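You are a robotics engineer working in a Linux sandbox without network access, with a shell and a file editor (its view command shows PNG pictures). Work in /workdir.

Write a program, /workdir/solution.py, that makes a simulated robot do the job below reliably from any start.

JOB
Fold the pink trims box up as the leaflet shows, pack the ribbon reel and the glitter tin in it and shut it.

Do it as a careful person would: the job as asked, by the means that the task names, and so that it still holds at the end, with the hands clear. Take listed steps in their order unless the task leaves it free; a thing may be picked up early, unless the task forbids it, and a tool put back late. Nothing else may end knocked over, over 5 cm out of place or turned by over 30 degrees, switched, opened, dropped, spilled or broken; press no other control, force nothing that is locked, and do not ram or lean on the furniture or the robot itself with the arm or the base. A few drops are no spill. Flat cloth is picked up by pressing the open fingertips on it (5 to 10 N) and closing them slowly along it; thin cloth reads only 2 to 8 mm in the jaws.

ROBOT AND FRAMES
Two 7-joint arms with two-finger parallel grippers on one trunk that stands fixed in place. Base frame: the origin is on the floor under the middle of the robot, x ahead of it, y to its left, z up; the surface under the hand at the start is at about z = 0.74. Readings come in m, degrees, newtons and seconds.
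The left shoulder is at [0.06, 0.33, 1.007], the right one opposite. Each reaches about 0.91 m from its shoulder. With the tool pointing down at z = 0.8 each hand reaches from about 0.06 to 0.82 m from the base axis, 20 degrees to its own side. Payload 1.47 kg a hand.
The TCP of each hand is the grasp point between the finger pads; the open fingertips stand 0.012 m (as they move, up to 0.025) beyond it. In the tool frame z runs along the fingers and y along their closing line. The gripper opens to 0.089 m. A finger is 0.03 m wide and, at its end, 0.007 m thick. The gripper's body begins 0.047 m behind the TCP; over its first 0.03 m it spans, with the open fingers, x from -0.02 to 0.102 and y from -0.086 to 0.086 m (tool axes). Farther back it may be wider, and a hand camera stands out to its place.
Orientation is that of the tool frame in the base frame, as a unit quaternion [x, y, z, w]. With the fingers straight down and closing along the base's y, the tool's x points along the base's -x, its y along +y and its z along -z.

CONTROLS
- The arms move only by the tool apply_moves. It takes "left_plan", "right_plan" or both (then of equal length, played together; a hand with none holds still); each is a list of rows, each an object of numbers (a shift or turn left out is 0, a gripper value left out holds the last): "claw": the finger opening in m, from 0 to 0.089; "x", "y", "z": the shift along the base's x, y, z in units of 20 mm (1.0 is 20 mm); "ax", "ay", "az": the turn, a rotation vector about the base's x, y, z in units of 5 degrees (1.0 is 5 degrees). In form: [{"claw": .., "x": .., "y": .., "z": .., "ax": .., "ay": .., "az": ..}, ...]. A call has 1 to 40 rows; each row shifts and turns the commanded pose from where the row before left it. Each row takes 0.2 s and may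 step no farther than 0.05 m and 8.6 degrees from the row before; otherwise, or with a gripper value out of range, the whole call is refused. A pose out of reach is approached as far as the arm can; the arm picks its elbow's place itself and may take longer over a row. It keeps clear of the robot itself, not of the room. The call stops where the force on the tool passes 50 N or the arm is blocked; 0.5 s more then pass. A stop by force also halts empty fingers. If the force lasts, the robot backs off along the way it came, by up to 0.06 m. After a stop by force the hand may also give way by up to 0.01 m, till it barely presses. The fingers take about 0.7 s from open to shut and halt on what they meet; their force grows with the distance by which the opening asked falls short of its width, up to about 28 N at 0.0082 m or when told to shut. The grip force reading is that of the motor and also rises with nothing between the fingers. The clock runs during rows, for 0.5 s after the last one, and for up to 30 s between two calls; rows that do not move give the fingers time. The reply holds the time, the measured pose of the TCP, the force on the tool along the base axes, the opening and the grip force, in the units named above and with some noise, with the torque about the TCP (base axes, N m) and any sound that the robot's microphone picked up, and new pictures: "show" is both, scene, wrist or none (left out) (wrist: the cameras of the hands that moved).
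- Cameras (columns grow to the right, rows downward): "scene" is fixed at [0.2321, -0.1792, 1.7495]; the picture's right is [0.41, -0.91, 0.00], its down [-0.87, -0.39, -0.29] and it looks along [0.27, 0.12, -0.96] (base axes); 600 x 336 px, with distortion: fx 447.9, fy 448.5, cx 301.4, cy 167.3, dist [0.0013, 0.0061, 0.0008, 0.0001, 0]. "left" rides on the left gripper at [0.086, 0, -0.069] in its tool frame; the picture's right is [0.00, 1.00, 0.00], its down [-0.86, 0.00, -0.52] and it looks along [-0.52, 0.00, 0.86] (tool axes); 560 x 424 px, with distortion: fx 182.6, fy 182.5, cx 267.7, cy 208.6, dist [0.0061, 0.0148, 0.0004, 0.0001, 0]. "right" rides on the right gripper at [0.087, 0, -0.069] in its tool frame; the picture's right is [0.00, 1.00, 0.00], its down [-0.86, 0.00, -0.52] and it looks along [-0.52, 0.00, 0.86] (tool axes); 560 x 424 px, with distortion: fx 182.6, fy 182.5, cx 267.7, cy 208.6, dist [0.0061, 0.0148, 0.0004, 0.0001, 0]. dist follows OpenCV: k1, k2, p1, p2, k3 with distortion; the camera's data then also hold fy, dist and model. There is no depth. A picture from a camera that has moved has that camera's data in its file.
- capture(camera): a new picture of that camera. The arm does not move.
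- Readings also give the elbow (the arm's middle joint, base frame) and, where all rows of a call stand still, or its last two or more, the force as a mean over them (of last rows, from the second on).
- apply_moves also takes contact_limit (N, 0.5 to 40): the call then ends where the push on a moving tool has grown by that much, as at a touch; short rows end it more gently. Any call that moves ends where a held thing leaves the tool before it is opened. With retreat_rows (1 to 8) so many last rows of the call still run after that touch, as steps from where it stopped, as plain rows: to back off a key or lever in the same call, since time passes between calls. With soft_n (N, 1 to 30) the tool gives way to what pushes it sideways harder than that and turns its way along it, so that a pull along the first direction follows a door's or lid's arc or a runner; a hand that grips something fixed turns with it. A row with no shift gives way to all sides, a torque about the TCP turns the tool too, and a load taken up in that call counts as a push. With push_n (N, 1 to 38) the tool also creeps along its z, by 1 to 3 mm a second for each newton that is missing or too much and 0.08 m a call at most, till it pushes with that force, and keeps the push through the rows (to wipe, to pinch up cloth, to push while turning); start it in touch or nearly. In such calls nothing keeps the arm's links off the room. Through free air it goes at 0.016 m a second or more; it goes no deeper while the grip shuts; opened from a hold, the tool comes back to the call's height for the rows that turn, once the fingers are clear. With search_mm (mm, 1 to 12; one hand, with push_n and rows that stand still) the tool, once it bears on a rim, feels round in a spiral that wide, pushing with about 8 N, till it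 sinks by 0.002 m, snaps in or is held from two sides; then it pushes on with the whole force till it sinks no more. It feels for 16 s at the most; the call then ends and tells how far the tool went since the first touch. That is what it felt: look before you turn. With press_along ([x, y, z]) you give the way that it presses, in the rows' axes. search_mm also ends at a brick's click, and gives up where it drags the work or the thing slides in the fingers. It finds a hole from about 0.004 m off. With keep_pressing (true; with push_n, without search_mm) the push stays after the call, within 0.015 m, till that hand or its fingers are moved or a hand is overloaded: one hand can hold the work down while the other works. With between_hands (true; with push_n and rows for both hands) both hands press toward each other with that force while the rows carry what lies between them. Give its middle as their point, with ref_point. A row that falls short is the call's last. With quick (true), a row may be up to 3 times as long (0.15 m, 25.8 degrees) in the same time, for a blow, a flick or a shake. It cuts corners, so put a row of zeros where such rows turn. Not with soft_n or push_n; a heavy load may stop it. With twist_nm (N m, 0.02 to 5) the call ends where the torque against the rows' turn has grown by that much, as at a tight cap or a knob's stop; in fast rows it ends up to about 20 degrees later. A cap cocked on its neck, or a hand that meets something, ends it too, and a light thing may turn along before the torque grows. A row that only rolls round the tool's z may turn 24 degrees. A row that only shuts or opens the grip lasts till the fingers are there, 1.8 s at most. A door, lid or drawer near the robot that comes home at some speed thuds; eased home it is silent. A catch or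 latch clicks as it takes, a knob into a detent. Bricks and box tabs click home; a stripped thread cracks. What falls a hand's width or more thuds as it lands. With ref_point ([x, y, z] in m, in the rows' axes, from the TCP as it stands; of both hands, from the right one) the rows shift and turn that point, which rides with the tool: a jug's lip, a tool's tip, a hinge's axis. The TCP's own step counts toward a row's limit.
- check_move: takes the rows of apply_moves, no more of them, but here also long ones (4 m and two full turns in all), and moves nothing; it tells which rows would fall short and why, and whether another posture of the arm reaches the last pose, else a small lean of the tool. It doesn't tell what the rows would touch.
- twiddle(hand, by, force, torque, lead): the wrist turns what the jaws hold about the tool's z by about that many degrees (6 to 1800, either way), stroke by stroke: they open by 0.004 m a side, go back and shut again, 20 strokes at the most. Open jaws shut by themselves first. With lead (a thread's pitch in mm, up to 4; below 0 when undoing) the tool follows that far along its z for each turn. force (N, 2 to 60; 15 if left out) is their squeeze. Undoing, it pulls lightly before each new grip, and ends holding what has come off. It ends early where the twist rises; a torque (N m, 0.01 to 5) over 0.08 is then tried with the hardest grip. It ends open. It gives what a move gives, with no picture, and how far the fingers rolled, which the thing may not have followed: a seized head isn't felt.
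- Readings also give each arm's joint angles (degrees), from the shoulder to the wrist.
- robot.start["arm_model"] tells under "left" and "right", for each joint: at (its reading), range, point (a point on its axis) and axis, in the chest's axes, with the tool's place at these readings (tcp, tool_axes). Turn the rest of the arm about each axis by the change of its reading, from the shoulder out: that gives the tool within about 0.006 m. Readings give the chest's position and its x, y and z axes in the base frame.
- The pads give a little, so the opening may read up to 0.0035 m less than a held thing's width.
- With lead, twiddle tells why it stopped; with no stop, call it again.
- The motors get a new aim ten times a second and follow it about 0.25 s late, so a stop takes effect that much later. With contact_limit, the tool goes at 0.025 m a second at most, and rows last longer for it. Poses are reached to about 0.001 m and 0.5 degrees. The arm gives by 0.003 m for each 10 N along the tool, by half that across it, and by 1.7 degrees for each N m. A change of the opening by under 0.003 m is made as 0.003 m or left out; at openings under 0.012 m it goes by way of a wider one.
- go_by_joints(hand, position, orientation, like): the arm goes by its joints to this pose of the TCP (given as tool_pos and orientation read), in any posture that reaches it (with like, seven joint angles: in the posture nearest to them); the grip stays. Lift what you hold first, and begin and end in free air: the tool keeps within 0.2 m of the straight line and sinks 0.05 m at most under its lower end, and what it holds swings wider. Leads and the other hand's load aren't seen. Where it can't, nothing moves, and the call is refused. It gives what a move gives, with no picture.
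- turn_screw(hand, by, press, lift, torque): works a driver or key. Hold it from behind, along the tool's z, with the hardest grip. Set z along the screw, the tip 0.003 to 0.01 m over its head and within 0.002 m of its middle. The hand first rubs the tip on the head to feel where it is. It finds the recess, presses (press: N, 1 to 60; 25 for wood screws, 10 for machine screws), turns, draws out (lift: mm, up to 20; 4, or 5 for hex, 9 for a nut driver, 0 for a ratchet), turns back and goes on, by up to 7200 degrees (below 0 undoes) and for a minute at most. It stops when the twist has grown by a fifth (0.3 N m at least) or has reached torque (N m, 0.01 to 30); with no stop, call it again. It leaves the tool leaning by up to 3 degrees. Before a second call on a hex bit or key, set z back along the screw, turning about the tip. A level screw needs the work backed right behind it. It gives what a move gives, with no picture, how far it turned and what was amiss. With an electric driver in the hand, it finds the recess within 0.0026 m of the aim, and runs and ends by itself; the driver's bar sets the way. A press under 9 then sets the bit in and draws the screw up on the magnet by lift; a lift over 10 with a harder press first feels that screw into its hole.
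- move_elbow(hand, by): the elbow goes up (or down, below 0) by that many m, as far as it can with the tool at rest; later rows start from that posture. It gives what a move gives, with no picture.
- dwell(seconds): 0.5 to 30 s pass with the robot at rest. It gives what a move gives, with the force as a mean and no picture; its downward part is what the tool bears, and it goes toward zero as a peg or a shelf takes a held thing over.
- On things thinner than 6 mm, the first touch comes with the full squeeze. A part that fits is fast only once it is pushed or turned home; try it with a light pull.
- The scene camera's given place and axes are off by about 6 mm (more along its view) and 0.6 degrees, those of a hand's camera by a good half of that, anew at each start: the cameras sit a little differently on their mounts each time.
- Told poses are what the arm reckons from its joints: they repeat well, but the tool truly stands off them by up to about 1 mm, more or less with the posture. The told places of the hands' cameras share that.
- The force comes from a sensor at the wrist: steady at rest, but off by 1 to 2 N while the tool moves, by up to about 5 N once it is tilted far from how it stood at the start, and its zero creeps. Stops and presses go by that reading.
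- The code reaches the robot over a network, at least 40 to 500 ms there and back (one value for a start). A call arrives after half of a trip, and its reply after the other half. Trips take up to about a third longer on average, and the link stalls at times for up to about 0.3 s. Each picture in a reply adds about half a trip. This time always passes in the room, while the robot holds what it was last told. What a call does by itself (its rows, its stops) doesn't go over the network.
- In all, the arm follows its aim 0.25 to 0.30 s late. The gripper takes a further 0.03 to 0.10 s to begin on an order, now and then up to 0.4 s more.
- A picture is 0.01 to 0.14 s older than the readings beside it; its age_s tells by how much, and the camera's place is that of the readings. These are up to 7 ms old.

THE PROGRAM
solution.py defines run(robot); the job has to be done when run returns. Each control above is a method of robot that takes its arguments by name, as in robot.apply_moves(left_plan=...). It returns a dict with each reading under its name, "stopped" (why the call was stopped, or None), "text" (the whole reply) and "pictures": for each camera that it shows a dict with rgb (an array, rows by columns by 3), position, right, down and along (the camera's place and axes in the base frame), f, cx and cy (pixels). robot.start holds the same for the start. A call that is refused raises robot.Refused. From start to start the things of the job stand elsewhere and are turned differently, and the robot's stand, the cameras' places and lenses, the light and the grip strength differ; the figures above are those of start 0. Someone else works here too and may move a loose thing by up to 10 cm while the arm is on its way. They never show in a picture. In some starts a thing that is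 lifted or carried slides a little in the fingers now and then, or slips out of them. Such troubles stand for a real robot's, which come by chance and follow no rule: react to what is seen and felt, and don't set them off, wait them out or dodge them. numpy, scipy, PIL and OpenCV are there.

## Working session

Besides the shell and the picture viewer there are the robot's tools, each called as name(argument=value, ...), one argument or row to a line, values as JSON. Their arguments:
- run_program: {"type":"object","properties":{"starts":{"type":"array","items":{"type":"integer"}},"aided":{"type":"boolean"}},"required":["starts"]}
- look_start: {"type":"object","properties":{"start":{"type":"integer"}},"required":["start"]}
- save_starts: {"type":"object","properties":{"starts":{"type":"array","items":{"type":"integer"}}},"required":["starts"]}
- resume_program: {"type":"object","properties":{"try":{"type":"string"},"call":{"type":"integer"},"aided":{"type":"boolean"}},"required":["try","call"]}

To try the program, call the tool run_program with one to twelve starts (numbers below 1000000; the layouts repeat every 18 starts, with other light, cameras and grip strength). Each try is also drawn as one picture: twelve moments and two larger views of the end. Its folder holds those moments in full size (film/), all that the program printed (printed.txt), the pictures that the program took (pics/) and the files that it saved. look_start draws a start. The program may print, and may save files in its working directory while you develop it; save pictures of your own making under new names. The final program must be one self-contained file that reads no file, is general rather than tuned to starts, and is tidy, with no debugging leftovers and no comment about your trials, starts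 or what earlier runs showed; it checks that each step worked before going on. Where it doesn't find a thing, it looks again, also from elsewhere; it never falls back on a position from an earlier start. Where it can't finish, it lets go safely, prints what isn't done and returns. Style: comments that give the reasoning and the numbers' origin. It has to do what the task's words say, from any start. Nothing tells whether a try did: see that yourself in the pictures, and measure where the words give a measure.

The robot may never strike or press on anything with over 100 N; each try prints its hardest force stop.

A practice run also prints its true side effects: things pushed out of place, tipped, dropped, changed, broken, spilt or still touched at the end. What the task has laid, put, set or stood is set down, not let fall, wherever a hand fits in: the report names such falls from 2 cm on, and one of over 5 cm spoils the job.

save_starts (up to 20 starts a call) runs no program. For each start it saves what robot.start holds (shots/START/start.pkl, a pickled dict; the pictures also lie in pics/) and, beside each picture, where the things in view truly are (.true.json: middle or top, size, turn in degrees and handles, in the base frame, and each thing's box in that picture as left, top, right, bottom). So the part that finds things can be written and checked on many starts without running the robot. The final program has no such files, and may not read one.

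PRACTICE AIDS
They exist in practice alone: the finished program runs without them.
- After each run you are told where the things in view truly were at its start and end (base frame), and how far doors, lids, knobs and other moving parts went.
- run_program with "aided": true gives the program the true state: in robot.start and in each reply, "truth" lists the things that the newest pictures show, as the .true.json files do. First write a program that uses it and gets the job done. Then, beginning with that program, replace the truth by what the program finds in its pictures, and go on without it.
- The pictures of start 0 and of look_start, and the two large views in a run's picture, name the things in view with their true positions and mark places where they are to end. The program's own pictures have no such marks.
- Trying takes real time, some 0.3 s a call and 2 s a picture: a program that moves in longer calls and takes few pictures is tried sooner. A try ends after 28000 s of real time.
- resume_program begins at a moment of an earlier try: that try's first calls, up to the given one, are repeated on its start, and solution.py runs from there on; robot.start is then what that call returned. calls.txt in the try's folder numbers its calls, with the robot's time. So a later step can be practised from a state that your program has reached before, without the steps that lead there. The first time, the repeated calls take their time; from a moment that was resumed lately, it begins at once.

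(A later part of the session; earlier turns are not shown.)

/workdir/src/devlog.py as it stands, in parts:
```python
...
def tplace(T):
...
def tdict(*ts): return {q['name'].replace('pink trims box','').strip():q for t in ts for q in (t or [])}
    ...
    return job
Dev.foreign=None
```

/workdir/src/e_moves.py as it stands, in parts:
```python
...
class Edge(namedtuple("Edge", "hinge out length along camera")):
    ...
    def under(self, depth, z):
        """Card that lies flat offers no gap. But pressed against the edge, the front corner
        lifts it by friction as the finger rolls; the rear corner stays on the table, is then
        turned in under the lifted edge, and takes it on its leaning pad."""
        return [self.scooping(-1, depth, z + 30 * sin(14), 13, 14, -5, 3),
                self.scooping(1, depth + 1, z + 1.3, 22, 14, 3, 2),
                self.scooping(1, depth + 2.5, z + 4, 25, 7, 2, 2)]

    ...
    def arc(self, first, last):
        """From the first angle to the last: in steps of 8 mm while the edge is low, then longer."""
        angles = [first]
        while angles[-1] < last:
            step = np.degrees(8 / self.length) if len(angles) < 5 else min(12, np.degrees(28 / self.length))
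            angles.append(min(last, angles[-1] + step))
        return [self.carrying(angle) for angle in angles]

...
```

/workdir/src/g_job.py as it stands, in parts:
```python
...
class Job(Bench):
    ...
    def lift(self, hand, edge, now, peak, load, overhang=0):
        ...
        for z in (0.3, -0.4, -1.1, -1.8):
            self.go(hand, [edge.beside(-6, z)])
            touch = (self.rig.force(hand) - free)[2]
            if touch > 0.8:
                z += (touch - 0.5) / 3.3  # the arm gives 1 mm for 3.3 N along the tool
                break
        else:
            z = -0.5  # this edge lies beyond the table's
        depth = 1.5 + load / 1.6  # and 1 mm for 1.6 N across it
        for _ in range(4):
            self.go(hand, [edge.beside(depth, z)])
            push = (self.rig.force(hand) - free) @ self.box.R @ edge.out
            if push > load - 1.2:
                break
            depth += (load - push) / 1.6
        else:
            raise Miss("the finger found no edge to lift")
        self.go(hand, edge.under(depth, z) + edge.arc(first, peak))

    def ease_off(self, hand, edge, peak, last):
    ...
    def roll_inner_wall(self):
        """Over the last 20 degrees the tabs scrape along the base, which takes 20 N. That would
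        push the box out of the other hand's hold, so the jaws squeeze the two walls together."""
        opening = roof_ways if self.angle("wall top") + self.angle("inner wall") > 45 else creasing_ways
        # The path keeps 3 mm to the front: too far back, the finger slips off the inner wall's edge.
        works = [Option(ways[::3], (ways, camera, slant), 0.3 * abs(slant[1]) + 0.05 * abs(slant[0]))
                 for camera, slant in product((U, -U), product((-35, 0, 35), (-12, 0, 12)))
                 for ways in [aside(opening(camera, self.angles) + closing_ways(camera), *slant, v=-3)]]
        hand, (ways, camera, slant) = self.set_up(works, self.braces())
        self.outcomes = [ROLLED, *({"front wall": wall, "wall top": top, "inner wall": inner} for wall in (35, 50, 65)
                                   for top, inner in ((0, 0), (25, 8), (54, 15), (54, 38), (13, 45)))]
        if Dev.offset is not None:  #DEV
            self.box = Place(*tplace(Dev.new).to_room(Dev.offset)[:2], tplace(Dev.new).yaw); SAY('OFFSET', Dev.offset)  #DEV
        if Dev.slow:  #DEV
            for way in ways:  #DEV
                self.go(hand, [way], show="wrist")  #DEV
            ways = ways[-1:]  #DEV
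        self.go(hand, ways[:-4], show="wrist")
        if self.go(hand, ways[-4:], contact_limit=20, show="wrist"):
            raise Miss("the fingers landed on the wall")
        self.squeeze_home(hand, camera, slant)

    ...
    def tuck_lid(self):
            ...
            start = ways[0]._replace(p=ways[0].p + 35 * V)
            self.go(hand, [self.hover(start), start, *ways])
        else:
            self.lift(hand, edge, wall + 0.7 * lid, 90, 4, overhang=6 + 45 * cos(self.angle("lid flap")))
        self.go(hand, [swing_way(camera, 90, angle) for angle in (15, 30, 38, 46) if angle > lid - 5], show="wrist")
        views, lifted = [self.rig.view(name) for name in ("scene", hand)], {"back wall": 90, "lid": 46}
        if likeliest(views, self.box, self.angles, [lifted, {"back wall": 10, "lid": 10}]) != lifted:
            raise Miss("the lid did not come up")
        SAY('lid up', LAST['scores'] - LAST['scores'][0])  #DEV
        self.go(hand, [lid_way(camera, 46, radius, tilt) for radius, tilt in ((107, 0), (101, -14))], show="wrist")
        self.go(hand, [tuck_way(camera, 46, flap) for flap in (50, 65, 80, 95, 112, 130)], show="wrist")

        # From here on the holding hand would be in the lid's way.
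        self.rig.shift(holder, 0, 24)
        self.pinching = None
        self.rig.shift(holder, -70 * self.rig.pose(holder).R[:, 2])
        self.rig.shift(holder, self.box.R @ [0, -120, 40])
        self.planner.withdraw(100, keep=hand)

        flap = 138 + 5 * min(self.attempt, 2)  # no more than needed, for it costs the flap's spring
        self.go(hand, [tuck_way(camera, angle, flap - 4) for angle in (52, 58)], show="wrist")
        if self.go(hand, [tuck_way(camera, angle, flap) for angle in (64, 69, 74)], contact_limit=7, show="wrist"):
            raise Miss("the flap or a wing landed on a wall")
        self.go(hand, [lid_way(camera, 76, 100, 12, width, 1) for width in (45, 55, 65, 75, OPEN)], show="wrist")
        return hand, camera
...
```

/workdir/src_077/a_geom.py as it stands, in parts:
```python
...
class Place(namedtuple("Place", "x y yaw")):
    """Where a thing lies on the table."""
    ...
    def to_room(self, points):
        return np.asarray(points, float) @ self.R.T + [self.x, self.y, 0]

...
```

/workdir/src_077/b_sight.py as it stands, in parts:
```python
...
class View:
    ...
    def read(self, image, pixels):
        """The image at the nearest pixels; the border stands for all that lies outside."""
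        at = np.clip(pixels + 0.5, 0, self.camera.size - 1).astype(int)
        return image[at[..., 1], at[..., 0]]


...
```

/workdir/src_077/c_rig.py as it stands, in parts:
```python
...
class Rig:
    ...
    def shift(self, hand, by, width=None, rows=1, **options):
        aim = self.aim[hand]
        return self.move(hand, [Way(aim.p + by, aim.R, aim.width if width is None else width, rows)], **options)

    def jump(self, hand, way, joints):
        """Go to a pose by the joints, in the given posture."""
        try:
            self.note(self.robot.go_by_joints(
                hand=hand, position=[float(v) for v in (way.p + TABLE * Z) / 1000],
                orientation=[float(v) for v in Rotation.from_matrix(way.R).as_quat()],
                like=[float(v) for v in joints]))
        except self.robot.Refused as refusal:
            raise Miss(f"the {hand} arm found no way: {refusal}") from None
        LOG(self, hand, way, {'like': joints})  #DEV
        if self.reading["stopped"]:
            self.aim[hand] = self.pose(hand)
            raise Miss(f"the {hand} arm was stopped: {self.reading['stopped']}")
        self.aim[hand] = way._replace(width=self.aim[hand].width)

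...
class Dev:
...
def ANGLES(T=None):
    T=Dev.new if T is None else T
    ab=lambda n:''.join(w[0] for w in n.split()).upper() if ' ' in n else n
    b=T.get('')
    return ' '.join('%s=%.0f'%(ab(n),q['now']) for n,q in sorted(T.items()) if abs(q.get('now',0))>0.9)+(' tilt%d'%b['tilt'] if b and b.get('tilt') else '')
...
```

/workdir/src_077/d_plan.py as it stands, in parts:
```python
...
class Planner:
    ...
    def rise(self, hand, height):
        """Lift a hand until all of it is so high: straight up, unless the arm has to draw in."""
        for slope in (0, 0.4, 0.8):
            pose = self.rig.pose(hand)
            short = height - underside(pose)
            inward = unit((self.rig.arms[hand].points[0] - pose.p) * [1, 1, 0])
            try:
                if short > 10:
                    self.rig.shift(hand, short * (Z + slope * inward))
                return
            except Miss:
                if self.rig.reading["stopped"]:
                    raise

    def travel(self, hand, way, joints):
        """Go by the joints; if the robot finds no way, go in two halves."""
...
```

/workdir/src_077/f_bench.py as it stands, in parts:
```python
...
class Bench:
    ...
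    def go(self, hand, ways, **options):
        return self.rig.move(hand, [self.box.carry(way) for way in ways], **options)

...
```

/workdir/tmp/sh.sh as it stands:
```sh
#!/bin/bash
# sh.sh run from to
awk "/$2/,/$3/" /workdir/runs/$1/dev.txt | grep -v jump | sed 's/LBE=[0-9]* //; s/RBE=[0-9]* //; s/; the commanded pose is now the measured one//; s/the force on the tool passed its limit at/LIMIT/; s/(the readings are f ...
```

```bash
cd /workdir; tmp/sh.sh 089_start308 "survey" "end real" 230 | grep -v "tip.*w[0-9]*$"
```

```text
#201 survey 457 -154 169.7 share 0.91/452 err[-0.3 -0.1] -0.1 | FW=20/32 WT=56/14 IW=41/91 RS=76/76 RBE=92/92 RFE=77/77 LS=75/75 LBE=92/92 LFE=81/83 | best 35/54/38:1423 50/54/15:1283 50/54/38:1244
#201 ===== roll the inner wall over 0 real 46 sim 528
#201 plan left  score 33 spare 35 hold [-91.5   0.   26. ] z[  0. -34. -94.] x[  0.  94. -34.]
#205 glance 458 -155 169.8 share 0.99/98 err[-0.7 -0.2] -0.1
#211 glance 456 -156 169.3 share 0.90/120 err[1.  1.7] -0.2
#213   l tip[  0.4 -53.4  38.9] e[ 0.5 -2.5  5.5] F[ 0.6 -2.6  1.3] w61 FW=68 IW=86 LFE=88 LS=90 RFE=83 RS=76 WT=11 box[0.4 3.1]
#214   l tip[  1.2 -53.6  32.2] e[ 1.3 -1.7 -0.3] F[ 0.6 -1.9 -0.1] w60 FW=62 IW=86 LFE=88 LS=90 RFE=81 RS=76 WT=12 box[0.9 2. ] :: row 5: LEFT
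#215   l tip[ -0.1 -52.7  31.9] e[-0.1 -0.8 -0.3] F[ 1.7 -1.8 -0.6] w60 FW=59 IW=86 LFE=88 LS=90 RFE=80 RS=76 WT=12 box[-0.1  2.9]
#216   l tip[ -0.  -54.1  26.2] e[-0.1 -6.7 15.7] F[ 1.  -1.1  0. ] w52 FW=59 IW=92 LFE=88 LS=90 RFE=80 RS=76 WT=10 box[-0.2  3.5] :: row 4: LEFT
#217   l tip[ -1.1 -58.7  11.5] e[-1.1 -0.3  4.6] F[ 3.4 -1.9  7.8] w47 FW=76 IW=104 LFE=89 LS=90 RFE=102 RS=77 WT=-5 box[-0.6  5.7]
#219   l tip[ -1.1 -66.   10.9] e[-1.   2.3  3.6] F[0.7 1.9 3.6] w47 FW=72 IW=107 LFE=88 LS=90 RFE=98 RS=78 WT=-6 box[0.1 2. ]
#220 MISS the inner wall did not come home
#229 survey 456 -157 170.1 share 0.90/425 err[ 0.5 -0.1] 0.1 | FW=33/45 WT=53/3 IW=40/91 RS=76/76 RBE=92/92 RFE=76/77 LS=78/78 LBE=92/92 LFE=81/83 | best 35/54/38:1559 50/54/15:1440 50/54/38:1418
#229 ===== roll the inner wall over 1 real 105 sim 593
#229 plan left  score 27 spare 35 hold [-91.5   0.   26. ] z[  0. -34. -94.] x[  0.  94. -34.]
#233 glance 457 -156 170.2 share 0.94/103 err[-0.5 -0.8] 0.3
#239 glance 453 -161 170.1 share 0.88/145 err[2.4 3.5] -0.0
#241   l tip[ 35.  -53.6  40.9] e[ 0.2 -2.7  7.4] F[ 1.9 -2.9  2.8] w61 FW=65 IW=93 LFE=88 LS=90 RFE=83 RS=75 WT=4 box[-0.2  3.5]
#242   l tip[ 34.9 -52.3  33.6] e[-0.  -0.3  1.1] F[ 0.6 -0.4  2. ] w61 FW=64 IW=94 LFE=88 LS=90 RFE=81 RS=75 WT=5 box[0.4 2.1] :: row 5: LEFT
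#243   l tip[ 34.9 -53.1  32. ] e[-0.1 -1.2 -0.2] F[ 0.8 -1.4 -0.6] w60 FW=57 IW=92 LFE=88 LS=90 RFE=78 RS=75 WT=5 box[0.2 3.1]
#244   l tip[ 33.8 -57.7  12.5] e[-1.3  0.6  5.1] F[ 2.9 -2.2  7.9] w51 FW=75 IW=107 LFE=89 LS=90 RFE=98 RS=78 WT=-8 box[-0.2  4.5]
#246   l tip[ 34.1 -65.   11.6] e[-1.   3.2  3.7] F[-1.5  2.6  3. ] w51 FW=72 IW=109 LFE=88 LS=90 RFE=94 RS=79 WT=-7 box[1.2 0.2]
#247 MISS the inner wall did not come home
#256 survey 455 -158 170.7 share 0.90/420 err[ 0.5 -0. ] 0.1 | FW=34/46 WT=53/3 IW=40/91 RS=76/75 RBE=92/92 RFE=76/77 LS=78/78 LBE=92/92 LFE=81/83 | best 35/54/38:1562 50/54/15:1461 50/54/38:1426
#256 ===== roll the inner wall over 2 real 160 sim 656
#256 plan left  score 24 spare 35 hold [-91.5  18.   26. ] z[  0. -53. -85.] x[  0. -85.  53.]
#260 glance 455 -156 170.8 share 0.91/111 err[ 0.4 -2.5] 0.2
#266 glance 453 -162 170.3 share 0.91/150 err[1.  4.1] -0.4
#268   l tip[  0.5 -53.9  39.3] e[ 0.4 -3.2  6. ] F[ 0.7 -0.9  0. ] w60 FW=67 IW=93 LFE=88 LS=89 RFE=82 RS=74 WT=2 box[0.9 2.7] :: row 40: LEFT
#269   l tip[ -0.6 -52.1  32.1] e[-0.6 -0.3 -0.3] F[ 0.5 -1.8 -0.5] w60 FW=59 IW=91 LFE=88 LS=89 RFE=79 RS=74 WT=2 box[0.8 3.5]
#270   l tip[  0.2 -53.6  26.7] e[ 0.3 -6.5 16.3] F[ 0.5 -1.3 -0.1] w50 FW=59 IW=94 LFE=87 LS=89 RFE=78 RS=74 WT=2 box[0.8 4.6] :: row 4: LEFT
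#271   l tip[ -1.  -58.1  12.4] e[-0.9  0.2  5.6] F[ 4.7 -1.8 10.8] w47 FW=76 IW=107 LFE=89 LS=90 RFE=107 RS=75 WT=-8 box[0.3 6.1]
#273   l tip[ -1.  -65.4  11.6] e[-1.   2.9  4.2] F[1.  3.1 6.2] w47 FW=73 IW=109 LFE=88 LS=90 RFE=104 RS=76 WT=-8 box[1.2 2.1]
#274 MISS the inner wall did not come home
#283 survey 453 -162 171.5 share 0.93/399 err[ 0.1 -0.1] 0.0 | FW=35/47 WT=53/-1 IW=40/91 RS=75/75 RBE=92/92 RFE=76/77 LS=78/78 LBE=92/92 LFE=81/83 | best 35/54/38:1519 50/54/15:1407 50/54/38:1370
#283 ===== roll the inner wall over 3 real 214 sim 716
#283 plan left  score 18 spare 35 hold [-91.5  18.   26. ] z[  0. -53. -85.] x[  0.  85. -53.]
#287 glance 454 -161 171.8 share 0.88/105 err[-0.1 -0.7] 0.3
#293 glance 451 -165 171.3 share 0.90/147 err[1.5 3.4] -0.2
#295   l tip[ -0.1 -53.8  38.9] e[-0.2 -3.   5.7] F[ 1.  -2.6  0.7] w60 FW=67 IW=94 LFE=88 LS=90 RFE=82 RS=74 WT=1 box[0.4 3.3]
#296   l tip[  0.8 -53.1  34.4] e[ 0.8 -1.3  1.9] F[ 0.3 -1.9  0.1] w60 FW=65 IW=92 LFE=88 LS=90 RFE=81 RS=74 WT=2 box[0.9 2.3] :: row 4: LEFT
#297   l tip[ -0.2 -52.8  32.6] e[-0.2 -1.   0.1] F[ 1.7 -2.  -0.6] w60 FW=62 IW=92 LFE=88 LS=90 RFE=80 RS=74 WT=2 box[0.5 2.6]
#298   l tip[ -0.9 -57.3  13.3] e[-1.   1.2  6.4] F[ 3.3 -2.3  9.5] w47 FW=79 IW=104 LFE=89 LS=90 RFE=105 RS=74 WT=-9 box[0.4 5.1]
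#300   l tip[ -1.2 -64.1  12.1] e[-1.2  4.1  4.8] F[1.4 2.2 7.1] w47 FW=76 IW=106 LFE=89 LS=90 RFE=102 RS=75 WT=-9 box[1.2 0.5]
#301 MISS the inner wall did not come home
#310 survey 452 -163 172.0 share 0.94/410 err[ 0.4 -0.3] 0.1 | FW=36/48 WT=51/-1 IW=40/91 RS=75/75 RBE=92/92 RFE=76/77 LS=78/78 LBE=92/92 LFE=81/83 | best 35/54/38:1572 50/54/15:1509 50/54/38:1458
#310 ===== roll the inner wall over 4 real 271 sim 780
#310 plan left  score 22 spare 35 hold [-91.5   0.   26. ] z[  0. -53. -85.] x[  0.  85. -53.]
#314 glance 453 -163 172.3 share 0.93/95 err[-0.6 -0.6] 0.3
#320 glance 449 -164 171.8 share 0.85/117 err[1.7 0.9] -0.1
#322   l tip[ -1.  -48.6  47.9] e[-0.5  2.2 11.3] F[0.  2.1 8.2] w61 FW=87 IW=86 LFE=89 LS=90 RFE=99 RS=75 box[1.3 1.5]
#323   l tip[ -1.4 -46.5  45.6] e[-1.   5.   9.7] F[ 0.7 -0.9  2.1] w61 FW=90 IW=88 LFE=90 LS=90 RFE=104 RS=77 WT=1 box[1.3 1.3] :: row 5: LEFT
#324   l tip[ -1.3 -46.5  44.1] e[-1.1  5.   8.3] F[ 0.2 -0.6  2. ] w61 FW=90 IW=90 LFE=90 LS=90 RFE=104 RS=78 WT=2 box[1.3 1. ] :: row 6: LEFT
#325   l tip[ -1.2 -47.6  41.7] e[-1.   4.4  5.9] F[-0.3  4.2  9.1] w62 FW=90 IW=92 LFE=90 LS=90 RFE=105 RS=79 WT=2 box[1.5 0.6]
#326   l tip[ -4.  -47.5  45.5] e[-2.6 -0.2 32.5] F[ 1.9 -3.2  6.7] w49 FW=91 IW=96 LFE=101 LS=89 RFE=106 RS=81 WT=2 box[1.1 2.7] :: row 8: TOUCH
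#326 MISS the fingers landed on the wall
#327   l tip[ -3.  -46.2 107.9] e[  0.8   0.9 -70.6] F[ 0.8  0.4 -0.4] w44 :: row 3: LEFT
#336 survey 450 -162 172.2 share 0.93/427 err[-0.  -0.1] 0.0 | FW=42/51 WT=57/2 IW=20/91 RS=76/76 RBE=92/92 RFE=76/77 LS=79/78 LBE=92/92 LFE=81/83 | best 50/54/15:1608 50/54/38:1605 35/54/38:1603
#336 ===== roll the inner wall over 5 real 322 sim 839
#336 plan left  score -5 spare 35 hold [-91.5   0.   26. ] z[  0. -34. -94.] x[  0.  94. -34.]
#340 glance 450 -162 172.4 share 0.74/113 err[-0.4 -0.4] 0.3
#346 glance 447 -163 171.9 share 0.93/116 err[1.9 1.6] -0.2
#348   l tip[ 33.9 -51.6  46. ] e[-1.4 -1.   9.3] F[0.7 0.1 1.4] w61 FW=90 IW=88 LFE=90 LLW=1 LS=89 RFE=105 RS=77 WT=1 box[0.9 1.2] :: row 40: LEFT
#349   l tip[ 33.8 -51.9  43.7] e[-1.2  0.   7.5] F[ 3.4 -3.5 13.7] w63 FW=91 IW=86 LFE=111 LLW=1 LS=90 RFE=108 RS=78 WT=6 box[0.9 1.6]
#350   l tip[ 34.2 -48.6  48.1] e[-1.9 -2.4 34.4] F[ 1.4 -1.5  3.9] w50 FW=91 IW=90 LFE=96 LLW=1 LS=90 RFE=107 RS=80 WT=4 box[0.7 1.6] :: row 6: TOUCH
#350 MISS the fingers landed on the wall
#359 survey 449 -163 172.3 share 0.92/426 err[-0.2 -0.1] -0.1 | FW=42/52 WT=56/2 IW=20/89 RS=75/76 RBE=91/92 RFE=77/77 LS=79/78 LBE=92/92 LFE=81/83 | best 50/54/15:1613 50/54/38:1584 35/54/38:1583
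#360 ===== end real 370 sim 900
```

```bash
cd /workdir; python - <<'E'
p='src/c_rig.py'; s=open(p).read()
s=s.replace('''    def jump(self''','''    def strive(self, hand, by):
        """Shift a hand as far as its arm reaches. Tells whether that was all the way."""
        try:
            self.shift(hand, by)
        except Miss:
            if self.reading["stopped"]:
                raise
            return False
        return True

    def jump(self''')
open(p,'w').write(s)
p='src/d_plan.py'; s=open(p).read()
s=s.replace('''            try:
                if short > 10:
                    self.rig.shift(hand, short * (Z + slope * inward))
                return
            except Miss:
                if self.rig.reading["stopped"]:
                    raise
''','''            if short < 10 or self.rig.strive(hand, short * (Z + slope * inward)):
                return
''')
open(p,'w').write(s)
p='src/g_job.py'; s=open(p).read()
s=s.replace("self.rig.shift(holder, self.box.R @ [0, -120, 40])","self.rig.strive(holder, self.box.R @ [0, -120, 40])")
s=s.replace("(54, 38), (13, 45)))]","(54, 38), (12, 60)))]")
open(p,'w').write(s)
E
ls runs/077_start308/state | tail -3; cat tmp/driver.py > solution.py; cat >> solution.py <<'E'

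import glob
Dev.resume=('077_start308',int(sorted(glob.glob('/workdir/runs/077_start308/state/*'))[-1][-7:-4])); Dev.offset=[0,7,0]
_run=run
def run(robot):
    _run(robot)
    for _ in range(6): robot.dwell(seconds=30)
    print(ANGLES(tdict(robot.capture(camera='scene')['truth'])))
E
```

```text
327.pkl
348.pkl
369.pkl
```

resume_program(
  try="077_start308",
  call=369,
  aided=true,
)

```text
start 308: the program ran to its end; ended at 1802 s after 342 calls; force stops 0; side effects: none; picture: runs/090_start308/film.png
truly, at the start (base frame, m): pink trims box middle [0.459, -0.156, 0.741], turned 169.0 degrees; ribbon reel middle [0.476, 0.114, 0.755], turned -115.0 degrees; pink trims box inside top [0.458, -0.157, 0.743], turned 169.0 degrees; glitter tin middle [0.557, 0.076, 0.754], turned -115.0 degrees; pink trims box back wall middle [0.44, -0.252, 0.741], turned to -0.0 degrees (shut 90.0, open 0.0); pink trims box right side middle [0.343, -0.133, 0.741], turned to -0.0 degrees (shut 90.0, open 0.0); ribbon board middle [0.517, 0.095, 0.743], turned -115.0 degrees; pink trims box right back ear middle [0.325, -0.229, 0.741], turned to 0.0 degrees (shut 90.0, open 0.0); pink trims box front wall middle [0.477, -0.059, 0.741], turned to -0.0 degrees (shut 90.0, open 0.0); pink trims box left side middle [0.575, -0.178, 0.741], turned to -0.0 degrees (shut 90.0, open 0.0); pink trims box right front ear middle [0.361, -0.038, 0.741], turned to -0.0 degrees (shut 90.0, open 0.0); pink trims box wall top middle [0.483, -0.03, 0.741], turned to -0.0 degrees (shut 90.0, open 0.0); pink trims box left back ear middle [0.556, -0.273, 0.741], turned to 0.0 degrees (shut 90.0, open 0.0); pink trims box lid middle [0.423, -0.343, 0.741], turned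 to 0.0 degrees (shut 90.0, open 0.0); pink trims box inner wall middle [0.488, -0.001, 0.741], turned to -0.0 degrees (shut 90.0, open 0.0); pink trims box right lid wing middle [0.317, -0.327, 0.741], turned to 0.0 degrees (shut 90.0, open 0.0)
truly, at the end (base frame, m): pink trims box middle [0.466, -0.188, 0.741], turned -176.0 degrees; ribbon reel middle [0.433, -0.189, 0.752], turned -112.0 degrees; pink trims box inside top [0.466, -0.19, 0.743], turned -176.0 degrees; glitter tin middle [0.503, -0.185, 0.751], turned -111.0 degrees; pink trims box right lid wing middle [0.396, -0.375, 0.791], turned to 98.5 degrees (shut 90.0, open 0.0); pink trims box lid flap middle [0.484, -0.431, 0.819], turned to 76.9 degrees (shut 90.0, open 0.0); pink trims box lid middle [0.48, -0.374, 0.772], turned to 16.5 degrees (shut 90.0, open 0.0); pink trims box right back ear middle [0.409, -0.257, 0.768], turned to 97.9 degrees (shut 90.0, open 0.0); ribbon board middle [0.517, 0.095, 0.743], turned -115.0 degrees; pink trims box left lid wing middle [0.563, -0.363, 0.791], turned to 98.7 degrees (shut 90.0, open 0.0); pink trims box back wall middle [0.474, -0.286, 0.744], turned to 5.7 degrees (shut 90.0, open 0.0); pink trims box right side middle [0.375, -0.195, 0.768], turned to 90.1 degrees (shut 90.0, open 0.0)
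truly, parts that move: pink trims box back wall turns from 90 (shut) to 0 (open) degrees: -0 at the start, -0.3 to 6 on the way, 5.7 at the end; pink trims box right side turns from 90 (shut) to 0 (open) degrees: -0 at the start, -0 to 129.2 on the way, 90.1 at the end; pink trims box right back ear turns from 90 (shut) to 0 (open) degrees: 0 at the start, 0 to 163.8 on the way, 97.9 at the end; pink trims box front wall turns from 90 (shut) to 0 (open) degrees: -0 at the start, -0 to 89.9 on the way, 89.5 at the end; pink trims box left side turns from 90 (shut) to 0 (open) degrees: -0 at the start, -0 to 131.4 on the way, 89.6 at the end; pink trims box right front ear turns from 90 (shut) to 0 (open) degrees: -0 at the start, -0 to 135.5 on the way, 89.6 at the end; pink trims box wall top turns from 90 (shut) to 0 (open) degrees: -0 at the start, -0 to 96.9 on the way, 82.2 at the end; pink trims box left back ear turns from 90 (shut) to 0 (open) degrees: 0 at the start, 0 to 160.7 on the way, 95.6 at the end
While trying to shut the lid: the lid did not come up.
While trying to shut the lid: the lid did not come up.
While trying to shut the lid: the lid did not come up.
While trying to shut the lid: the lid did not come up.
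While trying to shut the lid: the lid did not come up.
While trying to shut the lid: the lid did not come up.
Stopped: 6 attempts to shut the lid failed. Not done: shut the lid.
BW=6 LLW=99 lid=16 LF=77 RBE=98 RLW=98 RS=90
```

```bash
cd /workdir; tmp/sh.sh 090_start308 "shut" "end real" 200 | grep -v "tip.*w[0-9]*$" | sed -E 's/(FW|IW|L.E|R.E|LS|RS|WT)=[0-9]+ //g'
```

```text
#369 ===== shut the lid 0 real 581 sim 830
#369   place [458.6 -60.  180. ] spare 0, here 0
#369   place [458.6 -45.  160. ] spare 0, here 0
#369   place [ 458.6 -105.   180. ] spare 23, here 0
#369   place [458.6 -75.  200. ] spare 6, here 0
#369   place [458.6 -90.  160. ] spare 9, here 0
#369   place [458.6 -60.  140. ] spare 0, here 0
#369   place [ 458.6 -150.   180. ] spare 25, here 0
#369   place [458.6 -75.  220. ] spare 0, here 0
#369   place [ 458.6 -120.   200. ] spare 9, here 0
#369   place [ 458.6 -135.   160. ] spare 13, here 0
#369   place [ 458.6 -105.   140. ] spare 5, here 0
#369   place [ 458.6 -195.   180. ] spare 27, here 0
#369 plan left  score 35 spare 35
#373 glance 461 -65 179.7 share 0.79/64 err[ 1.  -0.3] 0.0
#384 survey 460 -196 180.2 share 0.94/415 err[-0.5 -0.5] -0.0 | FW=88/90 WT=82/82 IW=97/97 LF=75/77 RS=89/90 RLW=97/99 RBE=91/93 RFE=90/90 LS=89/89 LLW=99/99 LBE=92/92 LFE=90/90
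#384 plan right hinge[ 0.  71.5] along[-1.  0.] cam[-1.  0.] score 22 spare 28 hold [ 91.5 -18.   32. ] z[  0.  69. -72.] x[  0. -72. -69.]
#388 glance 459 -199 180.6 share 0.83/157 err[-0.1  3. ] 0.3
#393 glance 463 -195 179.9 share 0.89/138 err[-2.2 -0.1] -0.4
#394 OFFSET [0, 7, 0]
#403   r tip[ -0.4 -56.6 130.7] e[-0.4  0.2  0. ] F[ 0.2 -0.1 -0.2] w89 LLW=99 lid=13 RLW=99 box[ 0.3 -7. ]
#405 MISS the lid did not come up
#420 survey 460 -194 -179.5 share 0.83/877 err[ 0.4 -1.7] 0.2 | FW=88/90 WT=83/82 IW=98/97 lid=12/13 LF=75/77 RS=90/90 RLW=97/99 RBE=91/93 RFE=90/? LS=89/89 LLW=99/99 LBE=89/92 LFE=90/90 | best 0/18/7
#420 ===== shut the lid 1 real 665 sim 928
#420 plan right  score 15 spare 24 hold [ 91.5 -30.   28. ] z[  0.  34. -94.] x[  0. -94. -34.]
#424 glance 461 -196 -179.8 share 0.77/162 err[-0.6  1.1] -0.1
#430 glance 460 -195 -179.1 share 0.86/74 err[-0.1  0.2] 0.0
#443 survey 461 -194 -179.2 share 0.93/405 err[-0.4 -0.8] -0.1 | FW=89/90 WT=82/82 IW=97/97 lid=13/13 LF=76/77 RS=90/90 RLW=98/99 RBE=93/97 RFE=90/? LS=89/89 LLW=98/99 LBE=92/92 LFE=90/90 | best 93:0 
#443 plan right  score 27 spare 35 hold [-91.5 -30.   28. ] z[  0.  34. -94.] x[  0. -94. -34.]
#447 glance 461 -196 -179.4 share 0.69/132 err[-0.4  1.5] -0.2
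#453 glance 463 -196 -179.2 share 0.78/41 err[-2.1  1.4] -0.1
#466 survey 461 -194 -179.2 share 0.90/419 err[-0.2 -0.9] -0.1 | FW=89/90 WT=82/82 IW=97/97 lid=13/14 LF=75/77 RS=90/90 RLW=98/99 RBE=92/97 RFE=90/? LS=90/89 LLW=98/99 LBE=94/96 LFE=90/90 | best 93:0 
#466 plan right hinge[ 0.  71.5] along[-1.  0.] cam[-1.  0.] score 2 spare 28 hold [ 91.5 -18.   32. ] z[  0.  69. -72.] x[  0. -72. -69.]
#470 glance 462 -197 -179.0 share 0.78/147 err[-0.7  2.6] 0.0
#475 glance 463 -197 -179.0 share 0.88/174 err[-1.1  2.3] -0.2
#476 OFFSET [0, 7, 0]
#478   r tip[  0.2 -57.4 131. ] e[ 0.3 -0.5  0.3] F[-0.2  0.  -0.6] w89 LLW=99 lid=14 RLW=99 box[ 0.  -7.1]
#480 MISS the lid did not come up
#495 survey 461 -193 -178.7 share 0.85/856 err[ 0.4 -1.2] 0.1 | FW=88/90 WT=82/82 IW=97/97 lid=13/14 LF=75/77 RS=90/90 RLW=97/99 RBE=93/97 RFE=90/? LS=90/89 LLW=98/99 LBE=93/96 LFE=90/? | best 0/18/77
#495 ===== shut the lid 2 real 814 sim 1102
#495 plan right hinge[ 0.  71.5] along[ 1. -0.] cam[-1.  0.] score -14 spare 26 hold [ 91.5 -18.   32. ] z[  0.  69. -72.] x[  0. -72. -69.]
#499 glance 463 -197 -178.7 share 0.77/144 err[-1.1  3.2] 0.1
#504 glance 463 -194 -178.7 share 0.83/146 err[-0.6  0.8] -0.2
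#505 OFFSET [0, 7, 0]
#507   r tip[ -0.5 -56.7 131.1] e[-0.4  0.1  0.3] F[ 0.   0.1 -0.2] w89 BW=2 LLW=99 lid=14 RLW=99 box[ 0.1 -6.8]
#509 MISS the lid did not come up
#524 survey 462 -192 -178.4 share 0.83/847 err[ 0.2 -1.1] 0.1 | FW=88/90 WT=82/82 IW=97/97 BW=-/2 lid=16/14 LF=74/77 RS=90/90 RLW=96/99 RBE=93/97 RFE=90/? LS=90/89 LLW=98/99 LBE=93/96 LFE=90/? | best 
#524 ===== shut the lid 3 real 872 sim 1170
#524 plan right  score 14 spare 23 hold [ 91.5 -15.   28. ] z[  0.  34. -94.] x[  0. -94. -34.]
#528 glance 462 -195 -178.5 share 0.79/172 err[-0.2  1.1] -0.1
#534 glance 461 -193 -178.3 share 0.87/139 err[ 0.9 -0.3] -0.1
#547 survey 462 -192 -178.3 share 0.91/420 err[-0.4 -1.2] -0.0 | FW=89/90 WT=82/82 IW=97/97 BW=-/2 lid=17/15 LF=75/77 RS=89/90 RLW=97/99 RBE=92/97 RFE=90/? LS=90/89 LLW=98/99 LBE=94/96 LFE=90/90 | bes
#547 plan right  score 15 spare 35 hold [-91.5 -30.   28. ] z[  0.  53. -85.] x[  0. -85. -53.]
#551 glance 462 -194 -178.3 share 0.73/129 err[-0.1  1. ] -0.1
#557 glance 465 -193 -178.1 share 0.87/57 err[-1.3  1.4] -0.1
#570 survey 463 -191 -178.0 share 0.93/407 err[-0.1 -0.7] -0.1 | FW=89/90 WT=82/82 IW=97/97 BW=-/2 lid=18/15 LF=74/77 RS=89/90 RLW=97/99 RBE=92/97 RFE=90/? LS=90/89 LLW=97/99 LBE=94/96 LFE=90/90 | bes
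#570 plan right hinge[ 0.  71.5] along[ 1. -0.] cam[-1.  0.] score -33 spare 18 hold [-91.5 -18.   32. ] z[  0.  69. -72.] x[  0. -72. -69.]
#574 glance 462 -191 -178.1 share 0.77/107 err[ 0.8 -0.7] -0.3
#579 glance 465 -193 -177.9 share 0.86/163 err[-0.5  1.3] 0.0
#580 OFFSET [0, 7, 0]
#582   r tip[  0.1 -57.1 131.1] e[ 0.1 -0.2  0.4] F[-0.3 -0.4  0.1] w89 BW=4 LLW=99 lid=16 box[ 0.2 -6.4]
#584 MISS the lid did not come up
#599 survey 464 -191 -177.5 share 0.85/840 err[ 0.3 -0.9] 0.2 | FW=88/90 WT=82/82 IW=97/97 BW=-/4 lid=20/16 LF=73/77 RS=90/90 RLW=95/99 RBE=92/97 RFE=90/? LS=90/90 LLW=97/99 LBE=93/96 LFE=90/? | best 
#599 ===== shut the lid 4 real 1026 sim 1349
#599   place [ 458.6  -60.  -180. ] spare 0, here 18
#599   place [ 458.6  -45.  -200. ] spare 0, here 18
#599   place [ 458.6 -105.  -180. ] spare 16, here 18
#599   place [ 458.6  -75.  -160. ] spare 8, here 18
#599   place [ 458.6  -90.  -200. ] spare 9, here 18
#599   place [ 458.6  -60.  -220. ] spare 0, here 18
#599   place [ 458.6 -150.  -180. ] spare 13, here 18
#599   place [ 458.6  -75.  -140. ] spare 0, here 18
#599   place [ 458.6 -120.  -160. ] spare 0, here 18
#599   place [ 458.6 -135.  -200. ] spare 2, here 18
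#599   place [ 458.6 -105.  -220. ] spare 5, here 18
#599   place [ 458.6 -195.  -180. ] spare 19, here 18
#599   place [ 458.6 -120.  -140. ] spare 6, here 18
#599   place [ 458.6 -165.  -160. ] spare 11, here 18
#599 plan right hinge[ 0.  71.5] along[ 1. -0.] cam[-1.  0.] score -58 spare 18 hold [-91.5 -18.   32. ] z[  0.  69. -72.] x[  0. -72. -69.]
#603 glance 463 -191 -177.7 share 0.78/99 err[ 0.8 -0.9] 0.0
#608 glance 465 -194 -177.3 share 0.86/187 err[-0.5  1.6] -0.0
#609 OFFSET [0, 7, 0]
#611   r tip[ -0.1 -57.2 131.2] e[ 0.  -0.3  0.6] F[-0.1 -0.4  0.4] w89 BW=5 LLW=99 lid=16 box[ 0.1 -6.9]
#613 MISS the lid did not come up
#628 survey 464 -191 -177.1 share 0.84/828 err[ 0.1 -1. ] 0.1 | FW=88/90 WT=82/82 IW=97/97 BW=-/5 lid=22/16 LF=72/77 RS=90/90 RLW=95/99 RBE=92/97 RFE=90/? LS=90/90 LLW=96/99 LBE=93/96 LFE=90/? | best 
#628 ===== shut the lid 5 real 1090 sim 1420
#628 plan right  score -9 spare 21 hold [ 91.5 -30.   28. ] z[  0.  53. -85.] x[  0. -85. -53.]
#632 glance 465 -193 -177.2 share 0.76/173 err[-0.6  1.1] -0.0
#638 glance 465 -189 -176.8 share 0.71/64 err[-0.3  0.5] -0.2
#651 survey 465 -188 -176.5 share 0.91/400 err[-0.4 -0.7] 0.1 | FW=89/90 WT=82/82 IW=97/97 BW=-/6 lid=25/17 LF=71/77 RS=90/90 RLW=96/99 RBE=92/98 RFE=90/? LS=90/90 LLW=97/99 LBE=94/96 LFE=90/90 | best
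#651 plan right  score 16 spare 35 hold [-91.5 -15.   28. ] z[  0.  34. -94.] x[  0. -94. -34.]
#655 glance 466 -190 -176.6 share 0.68/137 err[-0.7  1.2] 0.1
#661 glance 466 -188 -175.8 share 0.74/129 err[ 0.  -0.5] 0.2
#674 survey 466 -188 -176.1 share 0.90/401 err[-0.1 -0.9] -0.1 | FW=89/90 WT=82/82 IW=97/97 BW=-/6 lid=25/17 LF=71/77 RS=90/90 RLW=96/98 RBE=92/98 RFE=90/? LS=90/90 LLW=97/99 LBE=94/96 LFE=90/90 | bes
#674 plan right hinge[ 0.  71.5] along[-1.  0.] cam[-1.  0.] score -64 spare 30 hold [ 91.5 -18.   32. ] z[  0.  69. -72.] x[  0. -72. -69.]
#678 glance 467 -191 -176.1 share 0.74/144 err[-0.9  2.2] -0.2
#683 glance 467 -190 -175.7 share 0.77/189 err[-0.8  1.6] -0.1
#684 OFFSET [0, 7, 0]
#686   r tip[ -0.2 -57.5 130.6] e[-0.3 -0.5 -0.2] F[-0.3 -0.3 -0.1] w89 BW=6 LLW=99 lid=16 RLW=98 box[ 0.1 -7. ]
#688 MISS the lid did not come up
#703 survey 466 -187 -175.8 share 0.86/818 err[-0.3 -1.3] -0.2 | FW=88/90 WT=82/82 IW=97/97 BW=-/6 lid=23/16 LF=72/77 RS=90/90 RLW=94/98 RBE=92/98 RFE=90/? LS=90/90 LLW=96/99 LBE=94/96 LFE=90/? | best
#704 ===== end real 1250 sim 1617
```

```bash
cd /workdir; python - <<'E'
p='src/g_job.py'; s=open(p).read()
s=s.replace('''        depth = 1.5 + load / 1.6  # and 1 mm for 1.6 N across it
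''','''        depth = usual = 1.5 + load / 1.6  # and 1 mm for 1.6 N across it
''')
s=s.replace('''        self.go(hand, edge.under(depth, z) + edge.arc(first, peak))
''','''        # An edge that is felt much farther in than it was seen tells where the box really is.
        error = max(0, depth - usual - 2)
        SAY('felt %.1f' % (depth - usual))  #DEV
        self.box = Place(*self.box.to_room(-error * edge.out)[:2], self.box.yaw)
        self.go(hand, edge.under(depth - error, z) + edge.arc(first, peak))
''')
s=s.replace('''        SAY('lid up', LAST''','''        if Dev.offset2 is not None:  #DEV
            self.box = Place(*tplace(Dev.new).to_room(Dev.offset2)[:2], tplace(Dev.new).yaw); SAY('OFFSET', Dev.offset2)  #DEV
        SAY('lid up', LAST''')
open(p,'w').write(s)
E
sed -i 's/^Dev.foreign=None/Dev.foreign=Dev.offset2=None/' src/devlog.py; sed -i 's/Dev.offset=\[0,7,0\]/Dev.offset=Dev.offset2=[0,7,0]; Dev.tries=2/' solution.py
```

```text
(no output)
```

resume_program(
  try="077_start308",
  call=369,
  aided=true,
)

```text
start 308: the program ran to its end; ended at 1220 s after 102 calls; force stops 0; side effects: none; picture: runs/091_start308/film.png
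truly, at the start (base frame, m): pink trims box middle [0.459, -0.156, 0.741], turned 169.0 degrees; ribbon reel middle [0.476, 0.114, 0.755], turned -115.0 degrees; pink trims box inside top [0.458, -0.157, 0.743], turned 169.0 degrees; glitter tin middle [0.557, 0.076, 0.754], turned -115.0 degrees; pink trims box back wall middle [0.44, -0.252, 0.741], turned to -0.0 degrees (shut 90.0, open 0.0); pink trims box right side middle [0.343, -0.133, 0.741], turned to -0.0 degrees (shut 90.0, open 0.0); ribbon board middle [0.517, 0.095, 0.743], turned -115.0 degrees; pink trims box right back ear middle [0.325, -0.229, 0.741], turned to 0.0 degrees (shut 90.0, open 0.0); pink trims box front wall middle [0.477, -0.059, 0.741], turned to -0.0 degrees (shut 90.0, open 0.0); pink trims box left side middle [0.575, -0.178, 0.741], turned to -0.0 degrees (shut 90.0, open 0.0); pink trims box right front ear middle [0.361, -0.038, 0.741], turned to -0.0 degrees (shut 90.0, open 0.0); pink trims box wall top middle [0.483, -0.03, 0.741], turned to -0.0 degrees (shut 90.0, open 0.0); pink trims box left back ear middle [0.556, -0.273, 0.741], turned to 0.0 degrees (shut 90.0, open 0.0); pink trims box lid middle [0.423, -0.343, 0.741], turned to 0.0 degrees (shut 90.0, open 0.0); pink trims box inner wall middle [0.488, -0.001, 0.741], turned to -0.0 degrees (shut 90.0, open 0.0); pink trims box right lid wing middle [0.317, -0.327, 0.741], turned to 0.0 degrees (shut 90.0, open 0.0)
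truly, at the end (base frame, m): pink trims box middle [0.463, -0.162, 0.741], turned 179.0 degrees; ribbon reel middle [0.429, -0.16, 0.752], turned -116.0 degrees; pink trims box inside top [0.463, -0.164, 0.743], turned 179.0 degrees; glitter tin middle [0.501, -0.162, 0.751], turned -117.0 degrees; pink trims box right lid wing middle [0.377, -0.253, 0.851], turned to 97.4 degrees (shut 90.0, open 0.0); pink trims box lid flap middle [0.462, -0.256, 0.917], turned to 81.4 degrees (shut 90.0, open 0.0); pink trims box lid middle [0.461, -0.274, 0.847], turned to 39.8 degrees (shut 90.0, open 0.0); ribbon board middle [0.517, 0.095, 0.743], turned -115.0 degrees; pink trims box right back ear middle [0.4, -0.229, 0.768], turned to 90.0 degrees (shut 90.0, open 0.0); pink trims box back wall middle [0.462, -0.252, 0.761], turned to 46.8 degrees (shut 90.0, open 0.0)
truly, parts that move: pink trims box back wall turns from 90 (shut) to 0 (open) degrees: -0 at the start, -0 to 90.5 on the way, 46.8 at the end; pink trims box right side turns from 90 (shut) to 0 (open) degrees: -0 at the start, -0 to 90.1 on the way, 90 at the end; pink trims box right back ear turns from 90 (shut) to 0 (open) degrees: 0 at the start, 0 to 92.6 on the way, 90 at the end; pink trims box front wall turns from 90 (shut) to 0 (open) degrees: -0 at the start, -0 to 89.5 on the way, 89.5 at the end; pink trims box left side turns from 90 (shut) to 0 (open) degrees: -0 at the start, -0 to 89.4 on the way, 89.4 at the end; pink trims box right front ear turns from 90 (shut) to 0 (open) degrees: -0 at the start, -0 to 89.6 on the way, 89.6 at the end; pink trims box wall top turns from 90 (shut) to 0 (open) degrees: -0 at the start, -0 to 88.3 on the way, 88.3 at the end; pink trims box left back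 ear turns from 90 (shut) to 0 (open) degrees: 0 at the start, 0 to 92.1 on the way, 90.1 at the end
While trying to shut the lid: the lid met something on its way down.
While trying to shut the lid: the lid met something on its way down.
Stopped: dev stop. Not done: shut the lid.
BW=47 lid=40 LF=81 RBE=90 RLW=97
```

```bash
cd /workdir; tmp/sh.sh 091_start308 "OFFSET" "end real" 200 | grep -v "tip.*w[0-9]*$" | sed -E 's/(FW|IW|L.E|R.E|LS|RS|WT)=[0-9]+ //g' | head -40
```

```text
#394 OFFSET [0, 7, 0]
#401 felt 6.1
#403   r tip[ -0.1 -56.5 130.6] e[-0.2  0.3 -0.1] F[-0.6  0.7  0.5] w89 BW=90 LLW=99 lid=44 LF=77 RLW=99 box[ 0.1 -3.7]
#405 OFFSET [0, 7, 0]
#405 lid up [    0.  -7066.2]
#406   r tip[ -0.2 -43.1 136.8] e[-0.4  0.2  0.1] F[0.1 0.8 0.1] w89 BW=90 LLW=99 lid=42 LF=76 RLW=99 box[-0.3 -6.8]
#407   r tip[ -0.2 -14.5 123.2] e[-0.1 -1.   0.1] F[ 0.3 -0.7  1.8] w27 BW=88 LLW=99 lid=46 LF=134 RLW=99 box[ 0.  -6.3]
#412   r tip[ -0.3 -25.4 104.5] e[-0.3 -0.5  0.4] F[0.3 0.5 0.9] w26 BW=90 LLW=99 lid=56 LF=133 RLW=99 box[-0.3 -1.2]
#413   r tip[ -0.2 -34.9  76.1] e[-0.2 -0.8  0. ] F[-0.5  1.1  0.9] w25 BW=90 LLW=99 lid=73 LF=135 RLW=99 box[-0.3 -0.2]
#414   r tip[ -1.7 -67.5  78. ] e[-1.7  1.   6.7] F[ 3.2  4.4 16. ] w89 BW=90 LLW=99 lid=70 LF=97 RLW=99 box[-1.9 -1.1]
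#415   r tip[ -2.9 -74.5  70. ] e[-2.8  6.5 26.9] F[ 0.5 -0.2  0.7] w89 BW=90 LLW=99 lid=70 LF=82 RLW=99 box[ -2.6 -14.5] :: row 3: TOUCH
#415 MISS the lid met something on its way down
#427 survey 462 -166 -180.0 share 0.85/851 err[-0. -1.] 0.0 | FW=88/90 WT=82/88 IW=97/92 BW=44/46 lid=38/37 LF=78/81 RS=90/90 RLW=96/99 RBE=92/92 RFE=90/? LS=90/89 LLW=98/99 LBE=91/92 LFE=90/? | best 
#427 ===== shut the lid 1 real 104 sim 944
#427 plan right hinge[ 0.  71.5] along[-1.  0.] cam[-1.  0.] score 6 spare 26 hold [ 91.5 -18.   32. ] z[  0.  69. -72.] x[  0. -72. -69.]
#431 glance 462 -167 -180.5 share 0.90/152 err[-0.7  0. ] -0.5
#436 glance 464 -166 -179.3 share 0.74/192 err[-1.5 -0.4] 0.7
#437 OFFSET [0, 7, 0]
#439   r tip[  0.3 -57.1 131.1] e[ 0.3 -0.3  0.4] F[-0.6  0.8  0.1] w89 BW=79 LLW=99 lid=57 LF=81 RLW=99 box[ 0.3 -7.3]
#441 OFFSET [0, 7, 0]
#441 lid up [    0.  -6993.8]
#442   r tip[ -0.1 -42.9 137. ] e[-0.1  0.4  0.3] F[0.5 0.  0.1] w89 BW=80 LLW=99 lid=56 LF=81 RLW=99 box[ 0. -7.]
#443   r tip[ -0.3 -14.7 124.1] e[-0.3 -0.9  1. ] F[ 0.  -1.9  2.2] w28 BW=80 LLW=99 lid=57 LF=120 RLW=99 box[-0.  -6.3]
#448   r tip[ -0.1 -23.3 104.6] e[-0.1  0.6  0.1] F[-0.6  0.6  0.7] w24 BW=85 LLW=98 lid=64 LF=130 RLW=97 box[0.8 1.3]
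#449   r tip[  0.2 -33.3  77.3] e[ 0.1 -0.1  0.4] F[-0.7  0.4  0.7] w23 BW=88 LLW=98 lid=76 LF=129 RLW=97 box[0.8 5. ]
#450   r tip[ -1.5 -67.3  79.1] e[-1.5  1.2  7.8] F[ 2.1  4.7 15.2] w89 BW=89 LLW=98 lid=72 LF=95 RLW=97 box[-1.   2.5]
#451   r tip[ -2.9 -70.1  74.4] e[-2.8 11.7 31.6] F[-0.   0.8  0.8] w89 BW=90 LLW=98 lid=71 LF=82 RLW=97 box[-1.5 -4.5] :: row 2: TOUCH
#451 MISS the lid met something on its way down
#463 survey 463 -160 179.2 share 0.88/879 err[-0.  -1.6] 0.1 | FW=88/90 WT=82/88 IW=97/91 BW=44/47 lid=41/40 LF=78/81 RS=90/90 RLW=96/97 RBE=89/90 RFE=90/? LS=90/89 LLW=97/98 LBE=90/90 LFE=89/? | best
#463 ===== shut the lid 2 real 177 sim 1024
#464 ===== end real 181 sim 1035
```

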